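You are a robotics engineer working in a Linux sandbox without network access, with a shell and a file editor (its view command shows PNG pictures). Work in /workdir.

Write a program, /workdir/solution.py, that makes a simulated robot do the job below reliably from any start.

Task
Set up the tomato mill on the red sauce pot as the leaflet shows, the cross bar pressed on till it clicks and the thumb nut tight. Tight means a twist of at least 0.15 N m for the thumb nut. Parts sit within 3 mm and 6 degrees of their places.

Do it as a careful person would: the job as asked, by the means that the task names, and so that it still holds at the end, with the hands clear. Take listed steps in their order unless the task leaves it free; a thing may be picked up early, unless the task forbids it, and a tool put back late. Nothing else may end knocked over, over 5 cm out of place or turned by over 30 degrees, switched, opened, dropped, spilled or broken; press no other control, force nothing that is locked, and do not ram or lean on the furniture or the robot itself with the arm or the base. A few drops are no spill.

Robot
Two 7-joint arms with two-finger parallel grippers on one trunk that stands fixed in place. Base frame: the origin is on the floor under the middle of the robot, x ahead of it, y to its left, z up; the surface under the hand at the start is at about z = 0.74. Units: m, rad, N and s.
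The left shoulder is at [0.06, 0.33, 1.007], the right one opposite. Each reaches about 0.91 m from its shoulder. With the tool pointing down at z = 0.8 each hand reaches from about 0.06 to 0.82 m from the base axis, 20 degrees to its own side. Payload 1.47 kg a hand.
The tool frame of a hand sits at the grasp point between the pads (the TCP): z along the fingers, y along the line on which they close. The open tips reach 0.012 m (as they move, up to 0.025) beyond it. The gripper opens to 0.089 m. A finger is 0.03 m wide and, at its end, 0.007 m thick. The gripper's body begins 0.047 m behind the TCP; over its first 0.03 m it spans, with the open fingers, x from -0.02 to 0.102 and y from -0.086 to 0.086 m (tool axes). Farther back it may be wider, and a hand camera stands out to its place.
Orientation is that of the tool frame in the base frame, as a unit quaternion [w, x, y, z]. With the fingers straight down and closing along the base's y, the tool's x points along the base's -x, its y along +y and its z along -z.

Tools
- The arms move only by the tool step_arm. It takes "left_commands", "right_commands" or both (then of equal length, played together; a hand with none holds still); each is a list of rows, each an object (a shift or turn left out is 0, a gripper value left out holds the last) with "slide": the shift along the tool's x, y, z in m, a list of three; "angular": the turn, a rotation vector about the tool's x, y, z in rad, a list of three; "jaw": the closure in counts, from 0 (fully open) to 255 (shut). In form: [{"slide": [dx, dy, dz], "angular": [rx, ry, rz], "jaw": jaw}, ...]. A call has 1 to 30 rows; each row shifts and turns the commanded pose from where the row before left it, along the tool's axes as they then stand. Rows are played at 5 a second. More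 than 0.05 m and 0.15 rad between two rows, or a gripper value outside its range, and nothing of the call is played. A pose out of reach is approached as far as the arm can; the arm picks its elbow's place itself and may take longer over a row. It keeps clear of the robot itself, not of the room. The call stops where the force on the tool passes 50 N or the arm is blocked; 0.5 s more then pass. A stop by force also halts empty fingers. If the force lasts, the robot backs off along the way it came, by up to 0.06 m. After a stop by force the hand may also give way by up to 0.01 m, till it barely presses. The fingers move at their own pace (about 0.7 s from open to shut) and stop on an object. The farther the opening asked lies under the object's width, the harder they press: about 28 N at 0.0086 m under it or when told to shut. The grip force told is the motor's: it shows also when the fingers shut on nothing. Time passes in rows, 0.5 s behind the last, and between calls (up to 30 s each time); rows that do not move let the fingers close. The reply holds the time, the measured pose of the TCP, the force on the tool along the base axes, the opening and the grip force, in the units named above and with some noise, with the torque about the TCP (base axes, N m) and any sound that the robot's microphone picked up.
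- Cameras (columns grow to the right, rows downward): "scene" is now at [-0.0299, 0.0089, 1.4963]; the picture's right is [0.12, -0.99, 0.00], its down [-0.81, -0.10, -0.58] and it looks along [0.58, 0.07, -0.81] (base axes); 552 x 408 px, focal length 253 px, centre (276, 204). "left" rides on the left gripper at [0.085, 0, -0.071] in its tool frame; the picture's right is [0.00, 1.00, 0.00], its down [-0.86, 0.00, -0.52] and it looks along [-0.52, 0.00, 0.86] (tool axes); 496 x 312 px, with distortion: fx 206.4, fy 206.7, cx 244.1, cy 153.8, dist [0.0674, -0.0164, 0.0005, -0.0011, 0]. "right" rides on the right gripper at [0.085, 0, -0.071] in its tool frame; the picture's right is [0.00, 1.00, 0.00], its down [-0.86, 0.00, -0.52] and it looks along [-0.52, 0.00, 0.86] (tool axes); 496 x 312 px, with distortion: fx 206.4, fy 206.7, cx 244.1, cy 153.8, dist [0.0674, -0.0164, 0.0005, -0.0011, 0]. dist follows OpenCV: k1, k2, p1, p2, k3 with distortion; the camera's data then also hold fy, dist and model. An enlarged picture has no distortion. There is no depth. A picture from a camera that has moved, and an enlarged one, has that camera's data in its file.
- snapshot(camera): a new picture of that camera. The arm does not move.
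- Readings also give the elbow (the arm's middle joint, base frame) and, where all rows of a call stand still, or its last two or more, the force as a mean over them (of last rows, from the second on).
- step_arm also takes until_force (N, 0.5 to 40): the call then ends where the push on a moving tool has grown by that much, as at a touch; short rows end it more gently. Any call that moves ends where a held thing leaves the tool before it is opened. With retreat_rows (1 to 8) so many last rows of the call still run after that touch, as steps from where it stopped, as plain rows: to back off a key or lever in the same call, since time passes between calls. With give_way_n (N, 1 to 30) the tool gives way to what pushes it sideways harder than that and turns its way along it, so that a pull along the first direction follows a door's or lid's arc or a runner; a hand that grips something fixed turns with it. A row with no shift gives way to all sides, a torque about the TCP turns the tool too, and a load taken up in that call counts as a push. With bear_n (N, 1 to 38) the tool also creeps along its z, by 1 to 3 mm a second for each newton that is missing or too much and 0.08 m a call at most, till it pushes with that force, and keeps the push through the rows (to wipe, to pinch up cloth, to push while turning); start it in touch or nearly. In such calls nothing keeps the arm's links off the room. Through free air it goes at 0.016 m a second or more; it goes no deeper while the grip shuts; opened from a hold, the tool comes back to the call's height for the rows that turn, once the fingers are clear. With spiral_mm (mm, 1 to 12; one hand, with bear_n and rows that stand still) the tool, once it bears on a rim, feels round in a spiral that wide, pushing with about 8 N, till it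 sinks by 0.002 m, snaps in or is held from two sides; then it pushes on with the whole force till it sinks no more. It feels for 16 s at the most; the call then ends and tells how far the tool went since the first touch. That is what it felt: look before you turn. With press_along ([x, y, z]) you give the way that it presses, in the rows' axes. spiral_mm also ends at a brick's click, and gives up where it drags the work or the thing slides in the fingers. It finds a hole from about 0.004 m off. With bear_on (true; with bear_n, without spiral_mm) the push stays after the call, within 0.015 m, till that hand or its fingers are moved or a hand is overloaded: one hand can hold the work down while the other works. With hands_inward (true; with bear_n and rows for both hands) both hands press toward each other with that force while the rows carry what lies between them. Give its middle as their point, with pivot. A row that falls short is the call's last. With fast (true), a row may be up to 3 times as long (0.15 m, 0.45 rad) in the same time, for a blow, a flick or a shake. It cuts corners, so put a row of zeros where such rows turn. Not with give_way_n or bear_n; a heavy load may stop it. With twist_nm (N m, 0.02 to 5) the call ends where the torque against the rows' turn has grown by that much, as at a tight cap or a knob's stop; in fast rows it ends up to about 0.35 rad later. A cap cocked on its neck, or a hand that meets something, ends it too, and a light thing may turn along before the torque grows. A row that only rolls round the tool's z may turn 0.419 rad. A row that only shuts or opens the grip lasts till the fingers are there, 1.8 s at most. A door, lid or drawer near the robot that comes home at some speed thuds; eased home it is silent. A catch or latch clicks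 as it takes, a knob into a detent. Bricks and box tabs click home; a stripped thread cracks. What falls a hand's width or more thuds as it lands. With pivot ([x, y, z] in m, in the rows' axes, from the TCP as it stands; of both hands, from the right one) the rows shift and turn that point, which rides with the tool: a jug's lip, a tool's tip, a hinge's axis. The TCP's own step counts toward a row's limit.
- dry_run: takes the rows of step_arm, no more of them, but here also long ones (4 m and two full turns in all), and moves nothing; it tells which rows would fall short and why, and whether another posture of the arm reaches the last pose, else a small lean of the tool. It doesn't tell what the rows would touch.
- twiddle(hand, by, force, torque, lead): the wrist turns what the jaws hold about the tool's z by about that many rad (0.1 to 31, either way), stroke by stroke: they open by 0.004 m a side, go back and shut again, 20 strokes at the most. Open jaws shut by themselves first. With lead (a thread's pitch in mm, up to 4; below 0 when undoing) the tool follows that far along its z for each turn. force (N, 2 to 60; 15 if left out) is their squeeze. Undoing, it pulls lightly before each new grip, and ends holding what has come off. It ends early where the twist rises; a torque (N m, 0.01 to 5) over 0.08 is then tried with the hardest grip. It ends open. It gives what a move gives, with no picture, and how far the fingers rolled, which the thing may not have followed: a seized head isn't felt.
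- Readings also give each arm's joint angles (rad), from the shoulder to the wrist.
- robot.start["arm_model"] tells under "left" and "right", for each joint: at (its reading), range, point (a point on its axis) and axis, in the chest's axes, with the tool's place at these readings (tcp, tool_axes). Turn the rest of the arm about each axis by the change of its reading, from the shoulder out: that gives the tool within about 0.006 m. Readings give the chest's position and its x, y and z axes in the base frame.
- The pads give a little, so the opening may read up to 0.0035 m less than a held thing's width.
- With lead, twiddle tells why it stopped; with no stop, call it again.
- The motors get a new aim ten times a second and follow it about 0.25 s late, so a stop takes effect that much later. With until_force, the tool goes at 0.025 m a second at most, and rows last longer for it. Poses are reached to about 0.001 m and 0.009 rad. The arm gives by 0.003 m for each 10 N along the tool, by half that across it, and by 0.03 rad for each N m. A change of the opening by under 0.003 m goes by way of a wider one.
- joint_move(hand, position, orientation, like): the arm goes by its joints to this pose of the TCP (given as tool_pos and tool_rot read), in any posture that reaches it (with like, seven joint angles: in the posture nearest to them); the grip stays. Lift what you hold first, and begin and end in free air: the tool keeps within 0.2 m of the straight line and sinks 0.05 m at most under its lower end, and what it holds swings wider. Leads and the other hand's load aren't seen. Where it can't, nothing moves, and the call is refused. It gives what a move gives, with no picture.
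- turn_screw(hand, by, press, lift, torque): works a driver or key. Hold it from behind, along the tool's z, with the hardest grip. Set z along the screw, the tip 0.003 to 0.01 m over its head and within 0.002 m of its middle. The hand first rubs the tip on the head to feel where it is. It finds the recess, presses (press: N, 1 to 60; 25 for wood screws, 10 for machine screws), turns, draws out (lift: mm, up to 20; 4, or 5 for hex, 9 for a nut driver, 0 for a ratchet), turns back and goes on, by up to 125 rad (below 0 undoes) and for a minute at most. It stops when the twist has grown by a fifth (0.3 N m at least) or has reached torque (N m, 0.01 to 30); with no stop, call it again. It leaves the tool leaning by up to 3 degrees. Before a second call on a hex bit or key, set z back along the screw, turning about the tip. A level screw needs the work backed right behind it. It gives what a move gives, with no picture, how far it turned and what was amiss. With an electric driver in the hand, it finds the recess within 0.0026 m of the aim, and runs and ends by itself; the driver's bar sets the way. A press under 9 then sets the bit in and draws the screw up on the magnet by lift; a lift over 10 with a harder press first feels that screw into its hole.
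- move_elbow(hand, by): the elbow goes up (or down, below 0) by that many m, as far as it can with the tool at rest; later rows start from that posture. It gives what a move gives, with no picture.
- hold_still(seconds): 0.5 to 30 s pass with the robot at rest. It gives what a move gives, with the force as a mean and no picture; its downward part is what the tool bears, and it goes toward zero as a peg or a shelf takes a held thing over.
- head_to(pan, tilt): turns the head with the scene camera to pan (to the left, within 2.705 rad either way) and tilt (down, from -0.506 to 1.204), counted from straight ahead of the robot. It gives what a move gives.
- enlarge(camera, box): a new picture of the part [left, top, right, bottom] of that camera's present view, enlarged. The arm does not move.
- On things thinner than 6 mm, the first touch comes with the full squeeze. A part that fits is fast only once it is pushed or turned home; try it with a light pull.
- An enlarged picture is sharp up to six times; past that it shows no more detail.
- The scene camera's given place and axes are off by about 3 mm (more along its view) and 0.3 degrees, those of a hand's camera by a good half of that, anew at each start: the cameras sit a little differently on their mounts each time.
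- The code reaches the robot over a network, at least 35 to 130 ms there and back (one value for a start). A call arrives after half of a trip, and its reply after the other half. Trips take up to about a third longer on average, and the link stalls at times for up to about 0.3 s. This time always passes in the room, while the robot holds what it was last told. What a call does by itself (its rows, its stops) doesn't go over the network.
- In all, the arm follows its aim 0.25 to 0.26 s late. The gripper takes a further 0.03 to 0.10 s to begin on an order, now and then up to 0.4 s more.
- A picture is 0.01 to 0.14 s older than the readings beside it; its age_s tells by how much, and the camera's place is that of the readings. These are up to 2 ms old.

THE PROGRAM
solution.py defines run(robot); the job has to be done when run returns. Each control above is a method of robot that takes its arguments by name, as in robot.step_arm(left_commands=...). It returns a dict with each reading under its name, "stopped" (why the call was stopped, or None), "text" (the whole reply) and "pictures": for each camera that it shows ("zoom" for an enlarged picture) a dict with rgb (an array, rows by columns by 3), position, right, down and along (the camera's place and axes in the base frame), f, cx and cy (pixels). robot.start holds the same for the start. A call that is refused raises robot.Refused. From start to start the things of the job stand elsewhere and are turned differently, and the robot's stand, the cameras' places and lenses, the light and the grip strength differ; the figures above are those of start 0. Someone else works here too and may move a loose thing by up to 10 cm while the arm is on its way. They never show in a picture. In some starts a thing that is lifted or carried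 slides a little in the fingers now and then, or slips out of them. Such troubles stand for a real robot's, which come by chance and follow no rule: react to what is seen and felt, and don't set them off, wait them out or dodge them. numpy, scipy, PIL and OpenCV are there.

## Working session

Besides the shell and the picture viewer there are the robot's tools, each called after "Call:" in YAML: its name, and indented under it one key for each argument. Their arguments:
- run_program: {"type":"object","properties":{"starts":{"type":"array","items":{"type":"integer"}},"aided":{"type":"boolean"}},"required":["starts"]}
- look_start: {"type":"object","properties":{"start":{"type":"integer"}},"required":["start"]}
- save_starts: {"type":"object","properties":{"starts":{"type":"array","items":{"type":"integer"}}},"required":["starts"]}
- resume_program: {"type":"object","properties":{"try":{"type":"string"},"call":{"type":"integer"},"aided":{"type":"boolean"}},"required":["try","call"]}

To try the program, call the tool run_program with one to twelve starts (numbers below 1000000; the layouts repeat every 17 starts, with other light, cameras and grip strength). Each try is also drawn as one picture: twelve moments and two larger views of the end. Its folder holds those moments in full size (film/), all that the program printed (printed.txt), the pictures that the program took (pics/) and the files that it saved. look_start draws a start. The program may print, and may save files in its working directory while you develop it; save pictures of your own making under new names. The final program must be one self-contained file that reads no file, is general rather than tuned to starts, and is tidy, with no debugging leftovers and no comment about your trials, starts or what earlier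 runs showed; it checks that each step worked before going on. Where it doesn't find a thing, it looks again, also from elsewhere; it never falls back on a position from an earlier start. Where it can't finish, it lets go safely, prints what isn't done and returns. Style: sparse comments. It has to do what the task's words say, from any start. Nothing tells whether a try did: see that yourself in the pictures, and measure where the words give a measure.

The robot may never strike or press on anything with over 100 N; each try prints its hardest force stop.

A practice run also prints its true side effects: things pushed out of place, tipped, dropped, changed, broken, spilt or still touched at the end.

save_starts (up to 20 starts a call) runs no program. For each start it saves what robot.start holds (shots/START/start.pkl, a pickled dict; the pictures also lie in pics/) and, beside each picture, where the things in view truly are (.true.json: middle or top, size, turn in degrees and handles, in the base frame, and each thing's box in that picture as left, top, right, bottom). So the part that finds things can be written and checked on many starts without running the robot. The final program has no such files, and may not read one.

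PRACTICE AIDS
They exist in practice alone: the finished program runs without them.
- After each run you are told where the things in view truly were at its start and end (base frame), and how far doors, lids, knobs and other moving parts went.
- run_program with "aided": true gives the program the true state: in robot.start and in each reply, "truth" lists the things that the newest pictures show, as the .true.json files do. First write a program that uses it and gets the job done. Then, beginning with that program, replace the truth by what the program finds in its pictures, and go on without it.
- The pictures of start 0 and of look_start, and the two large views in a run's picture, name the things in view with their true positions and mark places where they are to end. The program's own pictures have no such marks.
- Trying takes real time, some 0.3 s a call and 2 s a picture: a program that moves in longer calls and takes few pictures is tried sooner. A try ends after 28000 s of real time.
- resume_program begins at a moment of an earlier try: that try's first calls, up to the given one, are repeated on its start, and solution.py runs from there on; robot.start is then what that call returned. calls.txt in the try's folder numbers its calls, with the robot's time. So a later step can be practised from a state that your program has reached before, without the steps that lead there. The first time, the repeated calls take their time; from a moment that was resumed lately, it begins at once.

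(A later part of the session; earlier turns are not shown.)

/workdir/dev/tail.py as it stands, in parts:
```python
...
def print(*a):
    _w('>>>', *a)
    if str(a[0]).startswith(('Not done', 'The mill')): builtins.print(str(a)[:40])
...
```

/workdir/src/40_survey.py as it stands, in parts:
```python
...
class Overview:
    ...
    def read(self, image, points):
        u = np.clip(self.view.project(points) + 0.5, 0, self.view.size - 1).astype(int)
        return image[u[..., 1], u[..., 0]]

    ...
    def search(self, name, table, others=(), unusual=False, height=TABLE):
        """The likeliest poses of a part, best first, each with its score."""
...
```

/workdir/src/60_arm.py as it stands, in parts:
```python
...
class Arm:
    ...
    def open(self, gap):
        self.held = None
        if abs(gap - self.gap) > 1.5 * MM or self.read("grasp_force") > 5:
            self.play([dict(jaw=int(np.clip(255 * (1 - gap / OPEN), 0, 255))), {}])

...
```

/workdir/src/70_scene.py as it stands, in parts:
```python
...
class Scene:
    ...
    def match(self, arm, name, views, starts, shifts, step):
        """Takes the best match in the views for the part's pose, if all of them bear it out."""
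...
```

Call:
run_program:
  starts: [35,37,40,42]
  aided: true

```text
start 35: the program ran to its end; ended at 1227 s after 812 calls; force stops 0; side effects: none; picture: runs/027_start35/film.png
truly, at the start (base frame, m): sauce pot middle [0.664, 0.075, 0.79], turned -1.0 degrees; mill bowl middle [0.619, 0.381, 0.788], turned -3.0 degrees; sieve disc middle [0.422, -0.063, 0.751], turned 69.0 degrees; mill paddle middle [0.573, -0.414, 0.8], turned -94.0 degrees; coil spring middle [0.758, -0.272, 0.769], turned -109.0 degrees; mill crank middle [0.643, -0.192, 0.765], turned -1.0 degrees; cross bar middle [0.578, -0.361, 0.744], turned -26.0 degrees; thumb nut middle [0.629, -0.101, 0.75], turned -59.0 degrees; drying board middle [0.767, -0.164, 0.754], turned -90.0 degrees
truly, at the end (base frame, m): sauce pot middle [0.581, 0.076, 0.79], turned -4.0 degrees; mill bowl middle [0.528, 0.082, 0.852], turned 87.0 degrees; sieve disc middle [0.581, 0.077, 0.819], turned 92.0 degrees; mill paddle middle [0.58, 0.078, 0.872], turned 131.0 degrees; coil spring middle [0.58, 0.079, 0.871], turned 87.0 degrees; mill crank middle [0.549, 0.106, 0.93], turned 138.0 degrees; cross bar middle [0.58, 0.079, 0.892], turned 87.0 degrees; thumb nut middle [0.579, 0.079, 0.928], turned -5.0 degrees
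('The mill is set up.',)

start 37: the program ran to its end; ended at 545 s after 285 calls; force stops 0; side effects: none; picture: runs/027_start37/film.png
truly, at the start (base frame, m): sauce pot middle [0.616, 0.065, 0.79], turned -3.0 degrees; mill bowl middle [0.673, 0.363, 0.788], turned -55.0 degrees; sieve disc middle [0.528, -0.174, 0.751], turned 13.0 degrees; mill paddle middle [0.648, -0.401, 0.8], turned -93.0 degrees; coil spring middle [0.73, -0.092, 0.757], turned 43.0 degrees; mill crank middle [0.424, -0.035, 0.765], turned 85.0 degrees; cross bar middle [0.632, -0.466, 0.744], turned -16.0 degrees; thumb nut middle [0.782, -0.338, 0.75], turned -44.0 degrees; drying board middle [0.678, -0.233, 0.754], turned -88.0 degrees
truly, at the end (base frame, m): sauce pot middle [0.631, -0.061, 0.79], turned 0.0 degrees; mill bowl middle [0.579, -0.056, 0.852], turned 83.0 degrees; sieve disc middle [0.632, -0.062, 0.819], turned 42.0 degrees; mill paddle middle [0.632, -0.062, 0.871], turned -72.0 degrees; coil spring middle [0.73, -0.092, 0.757], turned 43.0 degrees; mill crank middle [0.363, -0.045, 0.753], turned 118.0 degrees; cross bar middle [0.632, -0.467, 0.744], turned -16.0 degrees; thumb nut middle [0.782, -0.338, 0.75], turned -44.0 degrees; drying board middle [0.686, -0.254, 0.754], turned -87.0 degrees; tomato mill leaflet middle [0.974, 0.02, 0.873], turned -90.0 degrees
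('Not done:', 'fit the spring, fit the b

start 40: the program ran to its end; ended at 805 s after 438 calls; force stops 0; side effects: none; picture: runs/027_start40/film.png
truly, at the start (base frame, m): sauce pot middle [0.554, -0.029, 0.79], turned -1.0 degrees; mill bowl middle [0.503, 0.296, 0.788], turned -123.0 degrees; sieve disc middle [0.489, -0.217, 0.751], turned -33.0 degrees; mill paddle middle [0.625, -0.427, 0.8], turned -166.0 degrees; coil spring middle [0.676, -0.145, 0.757], turned 6.0 degrees; mill crank middle [0.476, -0.414, 0.765], turned -113.0 degrees; cross bar middle [0.537, -0.542, 0.744], turned 179.0 degrees; thumb nut middle [0.286, -0.394, 0.75], turned 163.0 degrees; drying board middle [0.649, -0.289, 0.754], turned -96.0 degrees; tomato mill leaflet middle [0.839, 0.022, 0.873], turned -93.0 degrees
truly, at the end (base frame, m): sauce pot middle [0.554, -0.029, 0.79], turned -1.0 degrees; mill bowl middle [0.502, -0.029, 0.852], turned 90.0 degrees; sieve disc middle [0.556, -0.029, 0.819], turned -9.0 degrees; mill paddle middle [0.554, -0.028, 0.872], turned 132.0 degrees; coil spring middle [0.554, -0.029, 0.871], turned -106.0 degrees; mill crank middle [0.523, 0.0, 0.93], turned 138.0 degrees; cross bar middle [0.555, -0.028, 0.892], turned -90.0 degrees; thumb nut middle [0.553, -0.027, 0.928], turned -35.0 degrees
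('The mill is set up.',)

start 42: the program ran to its end; ended at 1192 s after 736 calls; force stops 0; side effects: none; picture: runs/027_start42/film.png
truly, at the start (base frame, m): sauce pot middle [0.56, 0.08, 0.79], turned 0.0 degrees; mill bowl middle [0.568, 0.362, 0.788], turned 107.0 degrees; sieve disc middle [0.321, -0.035, 0.751], turned 87.0 degrees; mill paddle middle [0.714, -0.102, 0.8], turned -87.0 degrees; coil spring middle [0.585, -0.319, 0.748], turned 6.0 degrees; mill crank middle [0.376, -0.43, 0.765], turned 156.0 degrees; cross bar middle [0.527, -0.352, 0.744], turned 1.0 degrees; thumb nut middle [0.331, -0.206, 0.75], turned -146.0 degrees; drying board middle [0.619, -0.193, 0.754], turned -95.0 degrees
truly, at the end (base frame, m): sauce pot middle [0.56, 0.08, 0.79], turned 0.0 degrees; mill bowl middle [0.507, 0.081, 0.852], turned 90.0 degrees; sieve disc middle [0.56, 0.079, 0.819], turned 77.0 degrees; mill paddle middle [0.559, 0.081, 0.872], turned -79.0 degrees; coil spring middle [0.559, 0.082, 0.871], turned 25.0 degrees; mill crank middle [0.545, 0.122, 0.93], turned 107.0 degrees; cross bar middle [0.559, 0.081, 0.892], turned 90.0 degrees; thumb nut middle [0.558, 0.083, 0.928], turned 109.0 degrees
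('The mill is set up.',)
```

```bash
cd /workdir; cat > dev/sm.py <<'E'
import sys,re,glob
for r in sys.argv[1:]:
  for f in sorted(glob.glob('/workdir/runs/%s*/log.txt'%r)):
    L=open(f).read().split('\n'); print('==',f.split('/')[-2],'L%d'%(int(re.search(r'start(\d+)',f).group(1))%17)); ins=[]; part=''; n0=None
    for l in L:
        m=re.match(r'\d+ -- put_on (\w+)',l)
        if m: part=m.group(1)
        if n0 is not None and l.startswith('    #'): n0+=1
        elif n0 is not None and not 'NEARWALL' in l: ins.append('%s:%d'%(part[:3],n0)); n0=None
        if '-- insert' in l: n0=0
        if l.startswith('    #'):
            if re.search(r'heard: (?!snap)|blocked|passed 50|left the tool|fell short',l): print('   ',l[4:40],l[l.find("['")if "['" in l else l.find('["'):][:130])
            continue
        if l.startswith('      ') or 'POSTURE' in l: continue
        e=re.search(r'ERR\((.*?),(.*?),(.*?)\)',l); big=e and 'SIGHT' not in l and max(abs(float(e.group(1))),abs(float(e.group(2))))>(5 if 'HAND' in l and 'bowl' in l else 2.6)
        if big or re.search(r'>>>|FAIL|NONE|REFUSED|NEARWALL|SIGHT|-- (rake|set_aside)|Error|File|END',l): print(l[:165])
    print('   inserts',' '.join(ins))
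E
python3 dev/sm.py 027
```

```text
== 027_start35 L1
65 >>> setback: the hand met something on its way to the pot
73 MATCH#3 pot FAIL [0.05 0.06] (646.2,97.2,740.0) y56.3 l0.0 ERR(38.9,4.0,0.0) dy61.3 tilt0 cpu2 
73 >>> the pot is not where it was expected: looking further
78 SIGHT#4 pot ['(608.0,92.5,740.0) y169.2 l0.1ERR(1.3,-0.7,-0.1) dy-5.8 tilt0'] cpu1
318 MATCH#31 spring ok [0.16 0.63] (760.5,-275.7,740.0) y0.1 l0.0 ERR(2.6,-3.7,-12.2) dy0.0 tilt0 cpu2 
330 GRASP#32 spring ok [0.16 0.63 0.56] (760.4,-275.7,740.0) y-0.0 l0.0 ERR(2.5,-3.7,-12.2) dy0.0 tilt0 gap 17.4
332 HAND#33 spring ok [0.54, 0.43, 0.54, 0.51] d [-7.1  0.  -5.9] [-0.1  6.3  0. ] (762.1,-277.9,777.5) y0.1 l6.3 ERR(5.1,-7.4,-5.5) dy0.0 tilt0 cpu1
335 HAND#35 spring ok [0.46, 0.46, 0.42, 0.43] d [0.5 0.3 0.3] [ 0.   0.7 -0. ] (579.1,74.8,956.8) y62.4 l0.8 ERR(9.4,-0.0,-2.5) dy0.0 tilt6 cpu1
338 HAND#36 spring ok [0.53, 0.47, 0.45, 0.45] d [-0.3 -0.1 -0.4] [-0.  -1.4  0. ] (579.3,75.3,936.5) y62.1 l1.5 ERR(8.9,0.3,-1.9) dy0.0 tilt7 cpu1
    #324 joint_move r t456.0 p[594.8, 49 ['stopped (right hand): the held thing left the tool; the commanded pose is now the measured one']
456 >>> setback: the bar slipped out of the hand
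474 SIGHT#46 bar ['(632.8,-263.4,740.0) y-2.5 l0.0ERR(4.8,-2.4,-0.0) dy-1.5 tilt3'] cpu2
976 >>> setback: the mill does not stay in the middle of the pot
1075 >>> setback: the mill does not stay in the middle of the pot
1182 >>> setback: the mill does not stay in the middle of the pot
1227 >>> The mill is set up.
1227 END cpu 208 
   inserts bow:15 dis:12 pad:20 spr:100 bar:32 cra:21 nut:48
== 027_start37 L3
106 REFUSED joint_move it found no way there; nothing moved
109 >>> setback: the left arm did not get where it was sent
111 -- set_aside call 52
120 REFUSED joint_move it found no way there; nothing moved
141 MATCH#7 pot FAIL [0.06 0.03] (578.1,35.4,740.0) y70.4 l0.0 ERR(-53.2,96.1,-0.0) dy70.4 tilt0 cpu3 
141 >>> the pot is not where it was expected: looking further
147 SIGHT#8 pot ['(633.7,-60.8,740.0) y173.3 l0.0ERR(3.0,0.1,-0.1) dy-6.7 tilt0'] cpu1
165 MATCH#10 bowl FAIL [0.02 0.08] (584.5,275.8,740.0) y171.6 l0.0 ERR(103.8,-5.3,0.1) dy-144.4 tilt0 cpu2 
165 >>> the bowl is not where it was expected: looking further
171 SIGHT#11 bowl ['(480.9,278.8,740.0) y-43.8 l0.1ERR(0.4,-2.2,0.0) dy0.2 tilt0'] cpu8
209 REFUSED joint_move it found no way there; nothing moved
214 >>> setback: the left arm did not get where it was sent
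214 -- set_aside call 109
334 PLAN disc  NONE cpu5
353 -- set_aside call 176
477 PLAN spring  NONE cpu1
477 PLAN spring makeshift NONE cpu1
477 -- rake spring call 264
477 >>> setback: the spring lies where the hand cannot get at it
492 PLAN spring  NONE cpu1
492 PLAN spring makeshift NONE cpu1
492 -- rake spring call 269
492 >>> setback: the spring lies where the hand cannot get at it
506 PLAN spring  NONE cpu1
506 PLAN spring makeshift NONE cpu1
506 -- rake spring call 274
506 >>> setback: the spring lies where the hand cannot get at it
521 PLAN spring  NONE cpu1
521 PLAN spring makeshift NONE cpu1
521 -- rake spring call 279
521 >>> setback: the spring lies where the hand cannot get at it
536 PLAN spring  NONE cpu1
536 PLAN spring makeshift NONE cpu1
536 -- rake spring call 284
536 >>> setback: the spring lies where the hand cannot get at it
545 >>> Not done: fit the spring, fit the bar, fit the crank, fit the nut, tighten the nut, centre the mill
545 END cpu 176 
   inserts bow:16 dis:12 pad:20
== 027_start40 L6
335 PLAN bar  NONE cpu0
335 PLAN bar makeshift NONE cpu0
335 -- rake bar call 225
354 PLAN bar  NONE cpu0
366 -- set_aside call 240
    #257 step_arm r t396.5 p[500.9, -275 ['stopped in row 7 (right hand): the held thing left the tool; the commanded pose is now the measured one']
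396 >>> setback: the bar slipped out of the hand
805 >>> The mill is set up.
805 END cpu 126 
   inserts bow:16 dis:14 pad:20 spr:42 bar:42 cra:19 nut:12
== 027_start42 L8
383 PLAN crank  NONE cpu0
385 NEARWALL -4.6
396 GRASP#43 crank the crank has been moved [0.51 0.75 0.06] (413.1,-446.2,740.0) y156.1 l0.0 ERR(-36.7,-8.2,-0.0) dy2.1 tilt0 gap 39.5
396 >>> setback: the crank has been moved
411 MATCH#44 crank FAIL [0.04 0.08] (415.1,-461.1,754.6) y170.0 l0.9 ERR(-89.8,-35.6,13.2) dy20.0 tilt0 cpu1 
411 >>> the crank is not where it was expected: looking further
417 SIGHT#45 crank ['(509.3,-429.3,740.0) y150.2 l0.0ERR(4.7,-3.8,-0.0) dy0.2 tilt0'] cpu2
428 PLAN crank  NONE cpu0
439 -- set_aside call 303
847 >>> setback: the mill does not stay in the middle of the pot
945 >>> setback: the mill does not stay in the middle of the pot
1052 >>> setback: the mill does not stay in the middle of the pot
1169 >>> setback: the mill does not stay in the middle of the pot
1192 >>> The mill is set up.
1192 END cpu 207 
   inserts bow:14 dis:13 pad:20 spr:40 bar:22 cra:19 nut:16
```

```bash
cd /workdir; sed -n '/-- put_on bowl/,/MATCH#7/p' runs/027_start37/log.txt | cut -c1-250; sed -n '/MATCH#12/,/^214 -- set_aside/p' runs/027_start37/log.txt | cut -c1-230 | tail -14
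```

```text
100 -- put_on bowl call 48
    #49 joint_move l t106.3 p[658.2, 409.5, 949.0] F[0.8, 0.2, -4.6] M[0.24, -0.03, -0.01] gap 4.7 q3 -0.02 
106 REFUSED joint_move it found no way there; nothing moved
    #51 step_arm l t109.4 p[591.3, 228.7, 944.9] F[-1.1, 0.0, -4.4] M[0.15, 0.2, 0.01] gap 4.7 q3 -1.74 
109 >>> setback: the left arm did not get where it was sent
109 -- back_off call 51
    #52 step_arm l t111.2 p[591.4, 229.7, 954.4] F[0.0, 0.4, -3.9] M[0.15, 0.21, 0.01] gap 4.7 q3 -1.85 
111 -- set_aside call 52
    #53 joint_move l t120.3 p[590.5, 229.2, 1000.6] F[0.1, 0.1, -3.8] M[0.17, 0.2, -0.02] gap 3.7 q3 -1.66 
111 POSTURE [ 1.95 -0.04 -1.85  2.05  0.41  0.81 -2.64] [1.761, -0.056, -1.66, 2.058, 0.38, 0.799, -2.628]
120 REFUSED joint_move it found no way there; nothing moved
    #55 step_arm l t123.9 p[478.2, 250.7, 872.7] F[-0.2, 0.4, -4.3] M[-0.17, 0.22, -0.02] gap 3.7 q3 -1.67 
    #56 step_arm l t126.7 p[478.1, 248.8, 826.7] F[0.1, -0.1, -4.4] M[-0.18, 0.18, 0.0] gap 3.7 q3 -1.47 
    #57 step_arm l t129.6 p[478.3, 247.3, 814.0] F[-0.2, -0.3, -2.3] M[-0.02, 0.01, -0.04] gap 3.7 q3 -1.40 ["stopped in row 11 (left hand): the force on the tool changed by as much as was asked; the commanded pose now lies on the row's line, as far 
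    #58 step_arm l t130.8 p[478.4, 247.3, 814.1] F[-0.1, 0.2, 0.1] M[-0.02, -0.02, -0.01] gap 16.0 q3 -1.41 
    #59 step_arm l t132.9 p[449.6, 232.7, 876.6] F[-0.2, 0.2, -0.3] M[-0.03, -0.02, 0.02] gap 16.0 q3 -1.73 
133 -- install bowl call 59
133 -- bring_pot call 59
    #60 joint_move l t136.6 p[590.3, 82.8, 1060.2] F[-0.1, 0.4, -0.5] M[-0.01, -0.03, -0.03] gap 16.0 q3 -0.02 
    #61 joint_move l t137.7 p[589.7, 83.1, 950.4] F[-0.1, 0.1, -0.1] M[-0.03, -0.01, 0.0] gap 16.0 q3 0.01 
    #63 joint_move l t140.7 p[553.1, 92.5, 942.0] F[-0.1, -0.3, -0.6] M[-0.02, 0.0, 0.0] gap 16.0 q3 0.08 
141 MATCH#7 pot FAIL [0.06 0.03] (578.1,35.4,740.0) y70.4 l0.0 ERR(-53.2,96.1,-0.0) dy70.4 tilt0 cpu3 
203 -- put_on bowl call 106
    #107 joint_move l t209.3 p[508.1, 192.6, 1060.0] F[-0.3, -0.3, -4.0] M[-0.28, 0.02, 0.05] gap 4.5 q3 0.08 
209 REFUSED joint_move it found no way there; nothing moved
    #109 step_arm l t214.2 p[534.7, 56.0, 1059.5] F[-0.3, -0.1, -3.6] M[0.0, 0.25, -0.01] gap 4.5 q3 2.00 
214 >>> setback: the left arm did not get where it was sent
214 -- back_off call 109
214 -- set_aside call 109
    #110 joint_move l t219.1 p[489.3, 111.0, 872.5] F[-0.6, 0.4, -3.3] M[-0.08, 0.24, 0.0] gap 3.9 q3 0.05 
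    #111 step_arm l t222.0 p[489.5, 111.1, 827.2] F[0.2, 0.8, -3.9] M[-0.07, 0.27, 0.02] gap 3.9 q3 0.04 
    #112 step_arm l t223.6 p[489.3, 111.7, 825.2] F[1.2, 0.3, -1.9] M[0.1, 0.12, -0.05] gap 3.9 q3 0.04 ["stopped in row 5 (left hand): the force on the tool changed by as much as was asked; the commanded pose now lies on the row's line, as far along
    #113 step_arm l t224.8 p[489.8, 111.2, 826.0] F[1.8, 0.0, 2.0] M[0.03, -0.04, -0.03] gap 16.3 q3 0.04 
    #114 step_arm l t226.8 p[463.4, 91.2, 887.6] F[-1.2, 0.8, -0.2] M[-0.03, 0.01, 0.04] gap 16.0 q3 0.10 
227 -- install bowl call 114
227 -- bring_pot call 114
    #115 joint_move l t229.7 p[615.5, -34.5, 950.6] F[0.2, 0.5, -0.5] M[0.01, -0.01, 0.01] gap 16.0 q3 0.03 
    #117 joint_move l t232.6 p[643.9, -8.6, 943.3] F[0.3, 0.0, 0.1] M[0.03, -0.01, -0.01] gap 16.0 q3 0.00 
233 MATCH#15 pot ok [0.5  0.49] (631.4,-63.1,740.1) y-178.5 l0.1 ERR(0.8,-2.1,-0.0) dy1.5 tilt0 cpu3 
    #119 joint_move l t237.8 p[513.5, 130.4, 975.7] F[0.4, 0.4, 0.2] M[0.03, 0.1, 0.01] gap 16.0 q3 -0.03 
    #121 joint_move l t240.6 p[504.3, 176.2, 965.3] F[-1.0, -0.3, 0.1] M[-0.03, -0.01, -0.02] gap 16.0 q3 0.08 
241 MATCH#16 bowl ok [0.75 0.74] (578.4,152.9,739.9) y-116.6 l0.1 ERR(-0.5,-0.6,0.1) dy8.4 tilt0 cpu3 
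241 PLAN bowl  tilt 25 pitch 25 yaw -55 gap 18 q [ 0.67  0.12  0.    2.23 -0.63  0.76  0.18] cpu0
    #123 step_arm l t245.7 p[504.3, 176.0, 965.3] F[0.0, -0.2, 0.4] M[-0.02, 0.03, 0.05] gap 18.0 q3 0.08 
    #124 joint_move l t247.9 p[479.2, 82.3, 875.7] F[0.3, -0.1, -0.4] M[0.02, 0.0, -0.01] gap 18.0 q3 0.01 
    #126 step_arm l t249.4 p[479.2, 82.6, 876.0] F[0.0, 0.7, 0.2] M[0.02, 0.02, -0.01] gap 18.0 q3 0.01 
    #127 step_arm l t253.0 p[503.6, 99.6, 812.8] F[-0.2, -0.4, -0.3] M[-0.02, -0.01, -0.01] gap 18.0 q3 -0.04 
    #128 step_arm l t254.4 p[504.2, 99.6, 813.5] F[0.9, 1.6, 1.5] M[0.28, -0.56, 0.13] gap 5.1 q3 -0.04 
254 GRASP#17 bowl ok [0.75 0.73 0.49] (578.5,152.9,739.8) y-116.6 l0.2 ERR(-0.3,-0.5,-0.2) dy8.4 tilt0 gap 5.1
    #129 step_arm l t256.5 p[504.3, 99.8, 842.0] F[0.5, 0.4, -4.0] M[-0.1, 0.26, 0.01] gap 5.0 q3 -0.02 
256 HAND#18 bowl ok [0.49, 0.51, 0.51, 0.4] d [ 0.2 -0.1  1.6] [-2.6 -0.9  2.1] (578.2,150.8,763.7) y-118.1 l3.0 ERR(1.7,0.2,3.1) dy7.9 tilt3 cpu4
256 -- put_on bowl call 130
    #131 joint_move l t261.6 p[503.4, 99.8, 949.4] F[0.0, -0.2, -3.2] M[-0.14, 0.23, 0.01] gap 5.0 q3 0.02 
    #132 joint_move l t264.5 p[547.7, -20.6, 942.9] F[-1.2, 0.6, -4.7] M[0.2, 0.22, -0.05] gap 5.0 q3 0.05 
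264 BASE#19 pot ok [0.46] (630.7,-63.1,739.9) y-178.6 l0.2 ERR(0.3,-2.2,-0.4) dy1.4 tilt0 gap 5.0
264 HAND#20 bowl ok [0.41, 0.36, 0.4, 0.33] d [0.2 0.3 0.3] [ 0.1  0.3 -0.5] (631.6,-61.8,868.9) y-177.9 l0.1 ERR(0.8,-3.2,-0.0) dy7.1 tilt0 cpu4
    #135 step_arm l t269.7 p[548.8, -20.7, 943.6] F[0.0, 0.5, -3.3] M[0.14, 0.23, 0.01] gap 5.0 q3 0.06 
    #136 step_arm l t272.5 p[548.5, -21.2, 894.6] F[-0.2, 1.0, -4.1] M[0.14, 0.2, -0.02] gap 5.0 q3 0.03 
272 HAND#21 bowl ok [0.41, 0.39, 0.43, 0.4] d [-0.   0.2  0.2] [ 0.2 -0.4 -0.5] (632.8,-62.0,820.6) y-177.7 l0.4 ERR(1.8,-1.6,0.3) dy8.3 tilt0 cpu4
    #138 step_arm l t277.7 p[548.5, -21.3, 894.2] F[-0.5, -0.5, -3.6] M[0.12, 0.24, 0.01] gap 5.0 q3 0.05 
278 -- insert call 138
    #139 step_arm l t278.9 p[548.6, -21.1, 894.3] F[0.5, -0.1, -3.8] M[0.17, 0.2, -0.01] gap 5.0 q3 0.05 
    #140 step_arm l t280.1 p[548.6, -21.1, 894.3] F[-0.4, -1.0, -4.0] M[0.15, 0.21, 0.04] gap 5.0 q3 0.05 
    #141 step_arm l t281.4 p[547.4, -20.9, 894.6] F[0.5, -0.3, -4.1] M[0.15, 0.2, 0.01] gap 5.0 q3 0.05 
    #142 step_arm l t282.2 p[547.6, -21.0, 891.5] F[1.1, -0.4, -5.1] M[0.17, 0.2, 0.0] gap 5.0 q3 0.04 
    #143 step_arm l t283.0 p[547.8, -20.2, 889.1] F[0.4, 0.9, -3.9] M[0.17, 0.23, 0.05] gap 5.0 q3 0.04 
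    #144 step_arm l t283.9 p[547.8, -20.3, 886.8] F[-0.3, -0.2, -4.3] M[0.16, 0.2, 0.03] gap 5.0 q3 0.04 
    #145 step_arm l t284.7 p[547.9, -20.3, 884.3] F[0.6, -0.3, -5.0] M[0.11, 0.2, 0.01] gap 5.0 q3 0.04 
    #146 step_arm l t285.5 p[548.1, -21.2, 882.0] F[-0.7, 0.7, -4.7] M[0.15, 0.23, 0.01] gap 5.0 q3 0.04 
    #147 step_arm l t286.3 p[547.9, -21.3, 879.7] F[0.3, 0.3, -3.6] M[0.14, 0.21, 0.01] gap 5.0 q3 0.04 
    #148 step_arm l t287.2 p[547.8, -21.4, 877.9] F[0.2, 0.7, -4.4] M[0.13, 0.18, -0.04] gap 5.0 q3 0.04 
    #149 step_arm l t288.0 p[548.0, -21.6, 877.5] F[0.2, -0.3, -2.2] M[0.22, 0.17, 0.02] gap 5.0 q3 0.03 
    #150 step_arm l t288.9 p[548.0, -21.7, 877.4] F[-1.5, -1.6, -1.6] M[0.29, 0.06, -0.02] gap 5.0 q3 0.03 
    #151 step_arm l t290.8 p[548.3, -21.5, 875.3] F[0.2, -0.3, -0.2] M[0.01, -0.01, 0.0] gap 16.2 q3 0.04 
    #152 step_arm l t292.9 p[519.6, -7.9, 936.1] F[0.2, -0.6, -0.6] M[0.01, -0.01, -0.01] gap 16.2 q3 0.08 
    #153 joint_move l t295.0 p[614.2, -37.5, 1063.5] F[0.4, 0.6, -0.1] M[-0.03, 0.02, 0.0] gap 16.2 q3 0.02 
    #155 joint_move l t297.9 p[649.5, -6.2, 1055.8] F[0.1, -0.5, -0.6] M[-0.02, 0.02, -0.04] gap 16.2 q3 -0.02 
298 MATCH#22 bowl ok [0.68 0.68] (629.6,-63.3,803.9) y-178.5 l0.4 ERR(-0.9,-0.7,-0.1) dy8.5 tilt0 cpu1 
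298 -- install disc call 156
    #157 joint_move l t301.1 p[300.0, 420.4, 1279.5] F[-0.5, 0.3, 0.6] M[0.01, 0.0, -0.04] gap 16.2 q3 0.01 
    #158 joint_move r t303.6 p[603.1, -71.6, 1064.2] F[0.1, -0.2, 0.2] M[0.0, -0.04, 0.0] gap 89.0 q3 0.09 
    #160 joint_move r t306.5 p[593.3, -118.0, 1054.3] F[0.8, 0.0, 0.6] M[-0.01, 0.0, 0.03] gap 89.0 q3 -0.00 
    #162 joint_move r t312.1 p[575.1, -100.5, 1052.7] F[0.4, -0.5, -0.9] M[-0.04, -0.01, -0.01] gap 89.0 q3 0.14 
    #164 joint_move r t316.3 p[536.7, -4.1, 1027.9] F[-0.4, 0.1, 0.2] M[0.02, -0.02, -0.01] gap 89.0 q3 0.02 
316 MATCH#23 bowl ok [0.89 0.79 0.75 0.65] (630.4,-61.8,804.1) y173.3 l0.1 ERR(-0.3,0.5,0.3) dy0.3 tilt0 cpu13 [-0.6 -0.5 -0.3 -1.6  0.4  0.7]
    #166 joint_move r t331.1 p[497.5, -181.9, 869.0] F[0.4, -1.1, -0.4] M[0.0, -0.03, 0.0] gap 89.0 q3 -0.17 
316 POSTURE [ 0.33 -0.05  0.    2.54 -0.01  0.3  -0.19] [0.494, -0.049, -0.169, 2.545, -0.019, 0.298, -0.18]
    #168 joint_move r t334.0 p[494.8, -195.0, 866.9] F[0.4, 0.5, -0.3] M[0.02, 0.01, -0.02] gap 89.0 q3 -0.07 
334 MATCH#24 disc ok [0.85 0.85] (527.5,-174.1,740.0) y-5.8 l0.0 ERR(-0.5,-0.1,-0.0) dy0.0 tilt0 cpu0 
334 PLAN disc  NONE cpu5
334 PLAN disc makeshift tilt 15 pitch 15 yaw -119 gap 28 q [0.25 0.13 0.   2.34 0.39 0.52 2.  ] cpu2
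    #170 step_arm r t343.2 p[494.9, -194.9, 866.9] F[0.1, -0.2, 0.1] M[-0.01, 0.03, -0.01] gap 28.8 q3 -0.07 
    #171 joint_move r t344.8 p[518.0, -191.5, 839.9] F[-0.4, -0.1, 0.4] M[0.0, -0.03, -0.03] gap 28.8 q3 -0.09 
    #173 step_arm r t346.1 p[518.3, -191.6, 840.4] F[-0.2, -0.4, -0.3] M[0.02, 0.02, 0.0] gap 28.8 q3 -0.09 
    #174 step_arm r t349.9 p[526.8, -175.7, 771.1] F[0.1, 0.1, 0.0] M[0.02, 0.01, 0.0] gap 28.8 q3 0.05 
    #175 step_arm r t351.1 p[526.6, -175.7, 771.2] F[0.4, -0.3, -0.6] M[0.0, 0.03, 0.01] gap 14.0 q3 0.05 
351 GRASP#25 disc ok [0.85 0.85 0.83] (527.4,-174.0,740.0) y-5.7 l0.0 ERR(-0.5,0.0,-0.0) dy0.0 tilt0 gap 14.0
    #176 step_arm r t353.1 p[526.9, -174.8, 801.1] F[0.7, 0.5, -1.7] M[-0.02, -0.02, -0.02] gap 14.0 q3 0.02 
353 -- set_aside call 176
    #177 joint_move r t354.9 p[469.1, -251.1, 831.4] F[0.1, 0.6, -1.1] M[0.01, 0.01, 0.01] gap 14.0 q3 -0.04 
    #178 step_arm r t357.7 p[469.0, -250.5, 785.1] F[0.0, -0.6, -0.7] M[0.0, -0.02, -0.01] gap 14.0 q3 -0.01 
    #179 step_arm r t360.7 p[469.6, -252.1, 771.3] F[1.5, 0.5, 1.6] M[-0.01, 0.1, 0.02] gap 14.0 q3 0.00 
    #180 step_arm r t361.9 p[469.1, -252.3, 771.1] F[-0.3, -0.1, 3.1] M[-0.02, 0.02, 0.02] gap 26.1 q3 0.00 
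    #181 step_arm r t364.0 p[469.0, -251.5, 840.8] F[-0.3, -0.3, 0.5] M[-0.01, 0.0, -0.02] gap 26.1 q3 -0.04 
    #182 joint_move r t366.2 p[441.0, -233.9, 870.0] F[0.8, -1.0, -0.2] M[0.03, -0.03, -0.02] gap 26.1 q3 0.04 
    #184 joint_move r t369.3 p[429.6, -238.1, 866.5] F[-0.2, 0.5, 0.1] M[-0.01, -0.01, 0.01] gap 26.1 q3 0.07 
369 MATCH#26 disc ok [0.91 0.82] (465.9,-249.3,740.1) y-0.1 l0.0 ERR(-0.0,-0.3,0.0) dy0.0 tilt0 cpu0 
369 PLAN disc  tilt 0 pitch 0 yaw -154 gap 28 q [0.2  0.02 0.   2.42 0.   0.7  2.88] cpu0
    #186 step_arm r t371.5 p[429.6, -238.0, 866.5] F[-0.1, -0.2, -0.3] M[0.0, 0.02, -0.01] gap 28.0 q3 0.07 
    #187 joint_move r t373.0 p[466.1, -249.5, 839.3] F[0.1, 0.0, -0.7] M[0.0, 0.01, -0.05] gap 28.0 q3 -0.03 
    #189 step_arm r t374.0 p[465.9, -249.3, 839.6] F[-0.1, 0.4, 0.4] M[0.02, 0.02, -0.01] gap 28.0 q3 -0.03 
    #190 step_arm r t377.6 p[465.9, -249.0, 769.5] F[0.0, -0.3, -0.8] M[-0.01, -0.03, -0.02] gap 28.0 q3 -0.03 
    #191 step_arm r t378.9 p[466.0, -249.1, 769.6] F[-0.4, 0.2, -0.3] M[-0.04, 0.02, 0.0] gap 13.9 q3 -0.03 
379 GRASP#27 disc ok [0.88 0.83 0.83] (466.0,-249.2,740.1) y-0.3 l0.0 ERR(0.0,-0.2,0.0) dy0.0 tilt0 gap 13.9
    #192 step_arm r t380.9 p[466.2, -249.3, 799.2] F[-1.0, -0.9, -1.5] M[0.03, 0.0, 0.01] gap 13.9 q3 -0.03 
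381 HAND#28 disc ok [0.8, 0.8, 0.8, 0.8] d [-0.1  0.3  0. ] [-0.1  0.1  0. ] (466.2,-248.9,769.8) y-0.3 l0.2 ERR(0.2,0.0,-0.4) dy0.0 tilt0 cpu0
381 -- put_on disc call 193
    #194 joint_move r t383.0 p[466.4, -249.3, 950.2] F[-0.4, 0.2, -1.7] M[-0.04, 0.0, -0.01] gap 13.9 q3 -0.03 
    #195 joint_move r t385.1 p[630.7, -62.0, 942.2] F[0.1, 0.4, -1.2] M[0.02, -0.03, 0.01] gap 13.9 q3 0.00 
385 BASE#29 bowl ok [0.72] (630.3,-62.2,804.7) y173.3 l0.1 ERR(-0.4,0.1,0.8) dy0.3 tilt0 gap 13.9
385 HAND#30 disc ok [0.72, 0.72, 0.72, 0.72] d [ 0.2 -0.3 -0.1] [0.1 0.  0. ] (630.6,-62.0,912.8) y23.4 l0.2 ERR(-0.3,-0.0,-0.3) dy0.0 tilt0 cpu1
    #198 step_arm r t387.1 p[630.6, -62.4, 942.4] F[0.3, 0.3, -1.0] M[0.0, -0.01, -0.02] gap 13.9 q3 0.00 
    #199 step_arm r t391.8 p[630.9, -61.7, 847.7] F[0.1, 0.1, -2.2] M[0.01, -0.02, -0.02] gap 13.9 q3 -0.01 
392 HAND#31 disc ok [0.73, 0.73, 0.73, 0.73] d [0.1 0.1 0.2] [-0.1 -0.1  0. ] (630.7,-61.7,818.1) y23.3 l0.3 ERR(-0.3,0.3,-0.1) dy0.0 tilt0 cpu1
    #201 step_arm r t393.5 p[629.6, -61.8, 847.4] F[-1.0, 0.2, -1.6] M[0.01, -0.02, 0.01] gap 13.9 q3 -0.01 
394 -- insert call 201
    #202 step_arm r t394.8 p[630.7, -61.8, 848.2] F[0.3, -0.1, -0.7] M[-0.02, -0.01, 0.02] gap 13.9 q3 -0.01 
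    #203 step_arm r t395.6 p[630.7, -61.6, 846.2] F[-0.2, 0.1, -1.1] M[-0.01, 0.01, -0.01] gap 13.9 q3 -0.01 
    #204 step_arm r t396.4 p[630.4, -61.8, 843.1] F[1.4, 0.6, -2.0] M[-0.02, -0.01, 0.0] gap 13.9 q3 -0.01 
    #205 step_arm r t397.3 p[630.6, -61.8, 840.8] F[0.0, 0.1, -1.1] M[0.03, -0.01, -0.02] gap 13.9 q3 -0.01 
    #206 step_arm r t398.3 p[632.0, -61.6, 838.2] F[0.1, 0.3, -1.7] M[0.02, 0.02, -0.01] gap 13.9 q3 -0.01 
    #207 step_arm r t399.1 p[631.9, -61.8, 837.7] F[-0.7, 1.1, 1.9] M[-0.04, 0.05, -0.04] gap 13.9 q3 -0.01 
    #208 step_arm r t399.9 p[631.8, -61.8, 837.7] F[1.0, 0.7, 2.3] M[-0.02, -0.04, -0.02] gap 13.9 q3 -0.01 
    #209 step_arm r t400.8 p[632.1, -61.6, 837.7] F[-1.5, -0.5, 5.2] M[0.01, -0.05, 0.02] gap 13.9 q3 -0.01 
    #210 step_arm r t402.8 p[632.0, -61.6, 837.7] F[-0.5, 0.2, 0.0] M[0.01, 0.02, 0.01] gap 26.2 q3 -0.01 
    #211 step_arm r t405.7 p[631.8, -61.9, 943.2] F[0.1, -0.4, -1.0] M[0.03, -0.02, 0.03] gap 26.2 q3 -0.02 
    #212 joint_move r t408.4 p[597.7, -55.5, 1008.6] F[0.1, -0.3, -0.5] M[0.05, 0.03, 0.02] gap 26.2 q3 0.04 
    #215 joint_move r t411.5 p[593.7, -42.4, 1006.0] F[0.2, 0.1, -0.5] M[-0.01, 0.02, -0.01] gap 26.2 q3 0.06 
412 MATCH#32 disc ok [0.71 0.76] (631.9,-62.1,808.9) y21.8 l0.7 ERR(-0.0,-1.1,0.2) dy0.0 tilt0 cpu0 
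412 MATCH#33 bowl ok [0.86 0.79] (630.1,-62.3,804.3) y173.3 l0.6 ERR(-0.2,0.3,0.2) dy0.3 tilt0 cpu1 
412 -- install paddle call 217
    #218 joint_move r t415.3 p[633.2, -364.7, 929.2] F[-0.9, -1.1, 0.1] M[0.0, 0.0, 0.0] gap 26.2 q3 -0.01 
    #220 joint_move r t418.9 p[611.9, -377.0, 926.3] F[0.0, 0.8, -0.1] M[0.01, -0.01, -0.02] gap 26.2 q3 -0.01 
419 MATCH#34 paddle ok [0.73 0.77] (648.3,-403.0,740.2) y-97.3 l1.2 ERR(-0.6,-0.9,2.0) dy-0.3 tilt1 cpu4 
419 PLAN paddle  tilt 1 pitch 0 yaw -138 gap 24 q [-0.13  0.45  0.    1.63  0.02  1.05  2.27] cpu1
    #222 step_arm r t424.2 p[611.9, -377.5, 926.8] F[0.9, 1.0, -0.8] M[0.01, 0.0, 0.04] gap 23.8 q3 -0.01 
    #223 joint_move r t425.5 p[646.0, -405.0, 905.3] F[0.5, 0.4, 0.8] M[0.0, 0.0, -0.01] gap 23.8 q3 -0.00 
    #225 step_arm r t426.6 p[645.9, -405.0, 905.2] F[-0.7, -0.5, 0.1] M[0.01, 0.04, -0.01] gap 23.8 q3 -0.00 
    #226 step_arm r t430.3 p[646.5, -403.4, 835.3] F[0.1, -0.3, -0.4] M[0.0, 0.03, -0.03] gap 23.8 q3 -0.01 
    #227 step_arm r t431.5 p[646.6, -403.6, 835.2] F[-0.1, -0.5, -0.3] M[-0.04, -0.04, 0.01] gap 10.1 q3 -0.01 
432 GRASP#35 paddle ok [0.7  0.78 0.75] (648.4,-402.9,740.2) y-97.4 l1.1 ERR(-0.5,-0.8,2.0) dy-0.4 tilt1 gap 10.1
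    #228 step_arm r t433.5 p[646.9, -403.3, 865.3] F[0.1, 0.0, -2.1] M[-0.02, -0.03, 0.01] gap 10.1 q3 -0.01 
434 HAND#36 paddle ok [0.7, 0.7, 0.7, 0.7] d [-0.3  0.1  0.3] [ 0.1 -0.1  0.1] (648.5,-401.8,769.9) y-97.4 l1.3 ERR(-0.5,0.3,1.6) dy0.6 tilt1 cpu1
434 -- put_on paddle call 229
    #230 joint_move r t435.5 p[646.7, -403.7, 949.9] F[0.2, -0.7, -0.7] M[0.01, -0.02, -0.02] gap 10.1 q3 -0.03 
    #231 joint_move r t436.9 p[631.7, -61.6, 1002.2] F[0.5, 0.4, -1.7] M[0.0, 0.01, 0.0] gap 10.1 q3 -0.01 
437 BASE#37 bowl ok [0.71] (629.8,-61.6,804.2) y173.6 l0.6 ERR(-0.5,1.0,0.0) dy0.6 tilt0 gap 10.1
437 HAND#38 paddle ok [0.55, 0.54, 0.54, 0.55] d [-0.2 -0.2  0.5] [-0.  -0.6 -0. ] (632.0,-61.0,906.3) y-68.3 l0.4 ERR(-0.1,-0.4,1.2) dy3.7 tilt1 cpu1
    #234 step_arm r t439.5 p[632.2, -61.8, 1003.1] F[0.1, 0.2, -2.0] M[-0.01, 0.0, -0.03] gap 10.1 q3 -0.01 
    #235 step_arm r t443.3 p[632.1, -62.2, 932.1] F[0.0, -0.8, -1.5] M[0.0, -0.02, 0.01] gap 10.1 q3 -0.02 
443 HAND#39 paddle ok [0.61, 0.6, 0.6, 0.6] d [-0.1  0.4  0.2] [-0.1  0.4 -0. ] (631.7,-62.2,836.0) y-68.3 l0.3 ERR(-0.1,0.0,-0.1) dy3.7 tilt0 cpu1
    #237 step_arm r t445.6 p[632.2, -62.1, 932.4] F[-0.4, 0.0, -1.6] M[-0.01, -0.04, 0.02] gap 10.1 q3 -0.02 
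446 -- insert call 237
    #238 step_arm r t446.9 p[632.2, -62.1, 932.4] F[-0.5, -0.4, -0.7] M[0.02, 0.0, 0.01] gap 10.1 q3 -0.02 
    #239 step_arm r t448.1 p[632.2, -62.1, 932.4] F[-0.2, -0.6, -1.8] M[0.01, 0.0, -0.02] gap 10.1 q3 -0.02 
    #240 step_arm r t449.3 p[632.2, -62.1, 931.6] F[-0.1, 0.1, -1.7] M[0.0, 0.0, 0.02] gap 10.1 q3 -0.02 
    #241 step_arm r t450.1 p[631.3, -63.1, 929.2] F[0.7, 0.0, -1.9] M[0.02, 0.05, -0.03] gap 10.1 q3 -0.02 
    #242 step_arm r t450.9 p[631.1, -63.1, 927.1] F[-1.5, -0.7, -2.6] M[-0.03, 0.0, -0.01] gap 10.1 q3 -0.02 
    #243 step_arm r t451.8 p[631.1, -63.3, 924.3] F[0.4, 0.4, -1.4] M[0.01, -0.02, -0.01] gap 10.1 q3 -0.02 
    #244 step_arm r t452.6 p[631.5, -63.1, 923.3] F[0.7, 0.6, -1.0] M[0.05, -0.05, -0.01] gap 10.1 q3 -0.02 
    #245 step_arm r t453.6 p[631.4, -63.1, 920.2] F[-0.8, -0.8, -2.5] M[-0.02, -0.01, -0.02] gap 10.1 q3 -0.02 
    #246 step_arm r t454.4 p[631.6, -62.9, 917.7] F[0.1, -1.2, -0.4] M[0.02, 0.02, 0.01] gap 10.1 q3 -0.02 
    #247 step_arm r t455.3 p[631.9, -62.8, 914.8] F[1.0, -1.4, -2.1] M[0.01, 0.02, -0.02] gap 10.1 q3 -0.02 
    #248 step_arm r t456.1 p[632.2, -62.8, 911.3] F[0.5, -1.0, -2.2] M[0.0, 0.0, 0.01] gap 10.1 q3 -0.02 
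    #249 step_arm r t457.0 p[631.0, -62.7, 908.8] F[-0.7, 0.7, -1.9] M[0.0, 0.02, 0.02] gap 10.1 q3 -0.02 
    #250 step_arm r t457.8 p[631.0, -62.8, 907.2] F[0.6, 0.2, -0.8] M[0.0, 0.0, 0.0] gap 10.1 q3 -0.02 
    #251 step_arm r t458.6 p[631.2, -62.8, 907.1] F[-0.6, -0.5, -1.0] M[-0.01, -0.01, -0.02] gap 10.1 q3 -0.02 
    #252 step_arm r t459.4 p[631.4, -62.5, 907.0] F[-0.1, 0.3, 2.4] M[-0.04, 0.1, -0.03] gap 10.1 q3 -0.02 
    #253 step_arm r t460.3 p[631.4, -62.5, 907.0] F[-0.3, 0.8, 3.4] M[-0.05, 0.08, 0.01] gap 10.1 q3 -0.02 
    #254 step_arm r t461.9 p[631.2, -62.7, 907.0] F[-0.6, 0.2, -0.6] M[0.05, 0.0, -0.01] gap 22.3 q3 -0.02 
    #255 step_arm r t464.6 p[632.0, -63.9, 1004.8] F[0.3, -1.1, 0.8] M[-0.02, -0.03, 0.02] gap 22.3 q3 -0.03 
    #256 joint_move r t466.3 p[594.7, -62.3, 1019.0] F[0.2, -0.6, -0.1] M[0.06, 0.02, 0.01] gap 22.3 q3 0.04 
    #258 joint_move r t469.4 p[599.6, -42.3, 1019.1] F[-0.4, 0.1, -0.4] M[0.01, -0.01, 0.05] gap 22.3 q3 0.03 
469 MATCH#40 paddle ok [0.74 0.69] (631.2,-62.7,811.1) y-72.2 l0.2 ERR(-0.7,-0.6,0.1) dy-0.2 tilt0 cpu1 
469 -- install spring call 259
    #260 joint_move r t473.0 p[701.4, -182.0, 949.8] F[-0.5, 0.4, -0.1] M[0.01, 0.0, 0.03] gap 22.3 q3 0.02 
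    #261 joint_move r t474.0 p[701.6, -182.6, 868.3] F[-0.5, -0.2, 0.6] M[0.02, -0.02, 0.01] gap 22.3 q3 0.02 
    #263 joint_move r t477.0 p[723.9, -144.7, 893.4] F[0.6, 0.4, 0.5] M[0.0, 0.03, 0.01] gap 22.3 q3 0.00 
477 MATCH#41 spring ok [0.58 0.69] (729.8,-92.1,740.0) y-7.4 l0.0 ERR(-0.1,-0.1,-0.2) dy0.0 tilt0 cpu2 
477 PLAN spring  NONE cpu1
477 PLAN spring makeshift NONE cpu1
477 -- rake spring call 264
477 >>> setback: the spring lies where the hand cannot get at it
477 -- back_off call 264
    #265 step_arm r t486.5 p[723.8, -144.4, 985.3] F[0.7, -0.3, 0.7] M[0.0, -0.01, 0.0] gap 22.3 q3 -0.01 
486 -- install spring call 265
    #266 joint_move r t488.8 p[700.4, -182.7, 868.3] F[-0.3, 0.6, -0.6] M[-0.01, -0.04, -0.02] gap 22.3 q3 0.02 
    #268 joint_move r t491.8 p[722.8, -145.3, 893.7] F[-0.3, 1.0, -0.2] M[-0.02, -0.03, 0.01] gap 22.3 q3 -0.00 
492 MATCH#42 spring ok [0.6 0.7] (729.8,-92.5,740.0) y-16.1 l0.0 ERR(-0.1,-0.5,-0.2) dy0.0 tilt0 cpu2 
492 PLAN spring  NONE cpu1
492 PLAN spring makeshift NONE cpu1
492 -- rake spring call 269
492 >>> setback: the spring lies where the hand cannot get at it
492 -- back_off call 269
    #270 step_arm r t501.4 p[722.2, -146.1, 985.7] F[-0.6, -0.2, 0.5] M[-0.03, 0.01, 0.01] gap 22.3 q3 -0.02 
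501 -- install spring call 270
    #271 joint_move r t503.5 p[700.5, -184.2, 868.7] F[0.0, 0.3, 0.1] M[0.0, -0.03, 0.0] gap 22.3 q3 0.01 
    #273 joint_move r t506.4 p[722.0, -145.1, 893.6] F[-0.6, -0.2, -0.5] M[0.0, -0.02, -0.01] gap 22.3 q3 0.01 
506 MATCH#43 spring ok [0.61 0.7 ] (729.8,-92.6,740.0) y-14.3 l0.0 ERR(-0.1,-0.6,-0.1) dy0.0 tilt0 cpu2 
506 PLAN spring  NONE cpu1
506 PLAN spring makeshift NONE cpu1
506 -- rake spring call 274
506 >>> setback: the spring lies where the hand cannot get at it
506 -- back_off call 274
    #275 step_arm r t515.9 p[722.6, -145.2, 985.1] F[-0.4, 0.5, -0.1] M[0.04, 0.02, 0.03] gap 22.3 q3 -0.01 
516 -- install spring call 275
    #276 joint_move r t518.0 p[700.4, -183.7, 868.9] F[0.2, -1.2, 0.2] M[0.02, -0.02, 0.04] gap 22.3 q3 0.01 
    #278 joint_move r t521.1 p[722.9, -146.1, 894.1] F[0.6, 0.2, -0.3] M[-0.03, -0.02, 0.04] gap 22.3 q3 0.00 
521 MATCH#44 spring ok [0.6  0.69] (729.8,-92.5,740.0) y-25.4 l0.0 ERR(-0.1,-0.5,-0.2) dy0.0 tilt0 cpu2 
521 PLAN spring  NONE cpu1
521 PLAN spring makeshift NONE cpu1
521 -- rake spring call 279
521 >>> setback: the spring lies where the hand cannot get at it
521 -- back_off call 279
    #280 step_arm r t530.7 p[722.7, -144.6, 984.8] F[-1.1, 0.8, -0.4] M[-0.04, -0.02, -0.02] gap 22.3 q3 -0.01 
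531 -- install spring call 280
    #281 joint_move r t532.8 p[700.6, -183.8, 868.2] F[0.4, -0.4, -0.3] M[0.01, -0.01, 0.02] gap 22.3 q3 0.02 
    #283 joint_move r t535.5 p[722.6, -145.8, 894.1] F[0.1, 0.6, 0.4] M[0.05, -0.02, 0.03] gap 22.3 q3 -0.00 
536 MATCH#45 spring ok [0.6  0.71] (729.9,-92.4,740.0) y-36.7 l0.0 ERR(-0.0,-0.5,-0.1) dy0.0 tilt0 cpu2 
536 PLAN spring  NONE cpu1
536 PLAN spring makeshift NONE cpu1
536 -- rake spring call 284
536 >>> setback: the spring lies where the hand cannot get at it
536 -- back_off call 284
    #285 step_arm r t545.2 p[722.1, -145.7, 985.5] F[0.3, 0.8, -0.1] M[-0.01, 0.06, -0.01] gap 22.3 q3 -0.02 
545 >>> Not done: fit the spring, fit the bar, fit the crank, fit the nut, tighten the nut, centre the mill
545 END cpu 176 
      pot {'centre': [0.631, -0.061, 0.79], 'yaw': 0.0, 'tilt': 0, 'foot_top_z': [0.74, 0.84]} 
      bowl {'centre': [0.579, -0.056, 0.852], 'yaw': 83.0, 'tilt': 0, 'foot_top_z': [0.804, 0.901]} 
      disc {'centre': [0.632, -0.062, 0.819], 'yaw': 42.0, 'tilt': 0, 'foot_top_z': [0.808, 0.83]} 
      paddle {'centre': [0.632, -0.062, 0.871], 'yaw': -72.0, 'tilt': 0, 'foot_top_z': [0.811, 0.931]} 
      spring {'centre': [0.73, -0.092, 0.757], 'yaw': 43.0, 'tilt': 0, 'foot_top_z': [0.74, 0.773]} 
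      crank {'centre': [0.363, -0.045, 0.753], 'yaw': 118.0, 'tilt': 86, 'foot_top_z': [0.738, 0.767]} 
      bar {'centre': [0.632, -0.467, 0.744], 'yaw': -16.0, 'tilt': 0, 'foot_top_z': [0.74, 0.748]} 
      nut {'centre': [0.782, -0.338, 0.75], 'yaw': -44.0, 'tilt': 0, 'foot_top_z': [0.74, 0.759]} 
      tin {'centre': [0.99, 0.36, 0.799], 'yaw': -5.0, 'tilt': 0, 'foot_top_z': [0.74, 0.858]} 
      leaflet {'centre': [0.974, 0.02, 0.873], 'yaw': -90.0, 'tilt': 0, 'foot_top_z': [0.74, 1.005]} 
      board {'centre': [0.686, -0.254, 0.754], 'yaw': -87.0, 'tilt': 0, 'foot_top_z': [0.74, 0.768]}
    #100 joint_move l t194.4 p[517.7, 164.5, 876.5] F[0.4, -0.4, 0.6] M[0.0, 0.01, 0.02] gap 18.1 q3 0.06 
    #102 step_arm l t195.7 p[517.6, 164.8, 876.6] F[-0.8, -0.5, 0.5] M[0.02, -0.01, 0.0] gap 18.1 q3 0.06 
    #103 step_arm l t199.4 p[508.7, 192.9, 812.4] F[0.5, -0.3, 0.4] M[0.0, 0.01, -0.02] gap 18.1 q3 0.04 
    #104 step_arm l t200.6 p[508.0, 193.4, 813.1] F[1.9, 1.9, 1.8] M[0.53, 0.2, -0.19] gap 4.5 q3 0.04 
201 GRASP#13 bowl ok [0.84 0.78 0.6 ] (479.7,280.3,740.0) y-44.1 l0.0 ERR(-0.9,-0.8,0.1) dy-0.1 tilt0 gap 4.5
    #105 step_arm l t202.6 p[508.8, 192.8, 843.4] F[-0.5, 0.0, -4.4] M[-0.25, -0.01, -0.01] gap 4.5 q3 0.05 
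203 HAND#14 bowl ok [0.47, 0.47, 0.44, 0.45] d [-1.1 -0.2  0.5] [ 2.9  0.8 -2.1] (479.2,276.8,766.4) y-42.0 l2.8 ERR(-1.5,0.1,3.7) dy1.0 tilt3 cpu4
203 -- put_on bowl call 106
    #107 joint_move l t209.3 p[508.1, 192.6, 1060.0] F[-0.3, -0.3, -4.0] M[-0.28, 0.02, 0.05] gap 4.5 q3 0.08 
209 REFUSED joint_move it found no way there; nothing moved
    #109 step_arm l t214.2 p[534.7, 56.0, 1059.5] F[-0.3, -0.1, -3.6] M[0.0, 0.25, -0.01] gap 4.5 q3 2.00 
214 >>> setback: the left arm did not get where it was sent
214 -- back_off call 109
214 -- set_aside call 109
```

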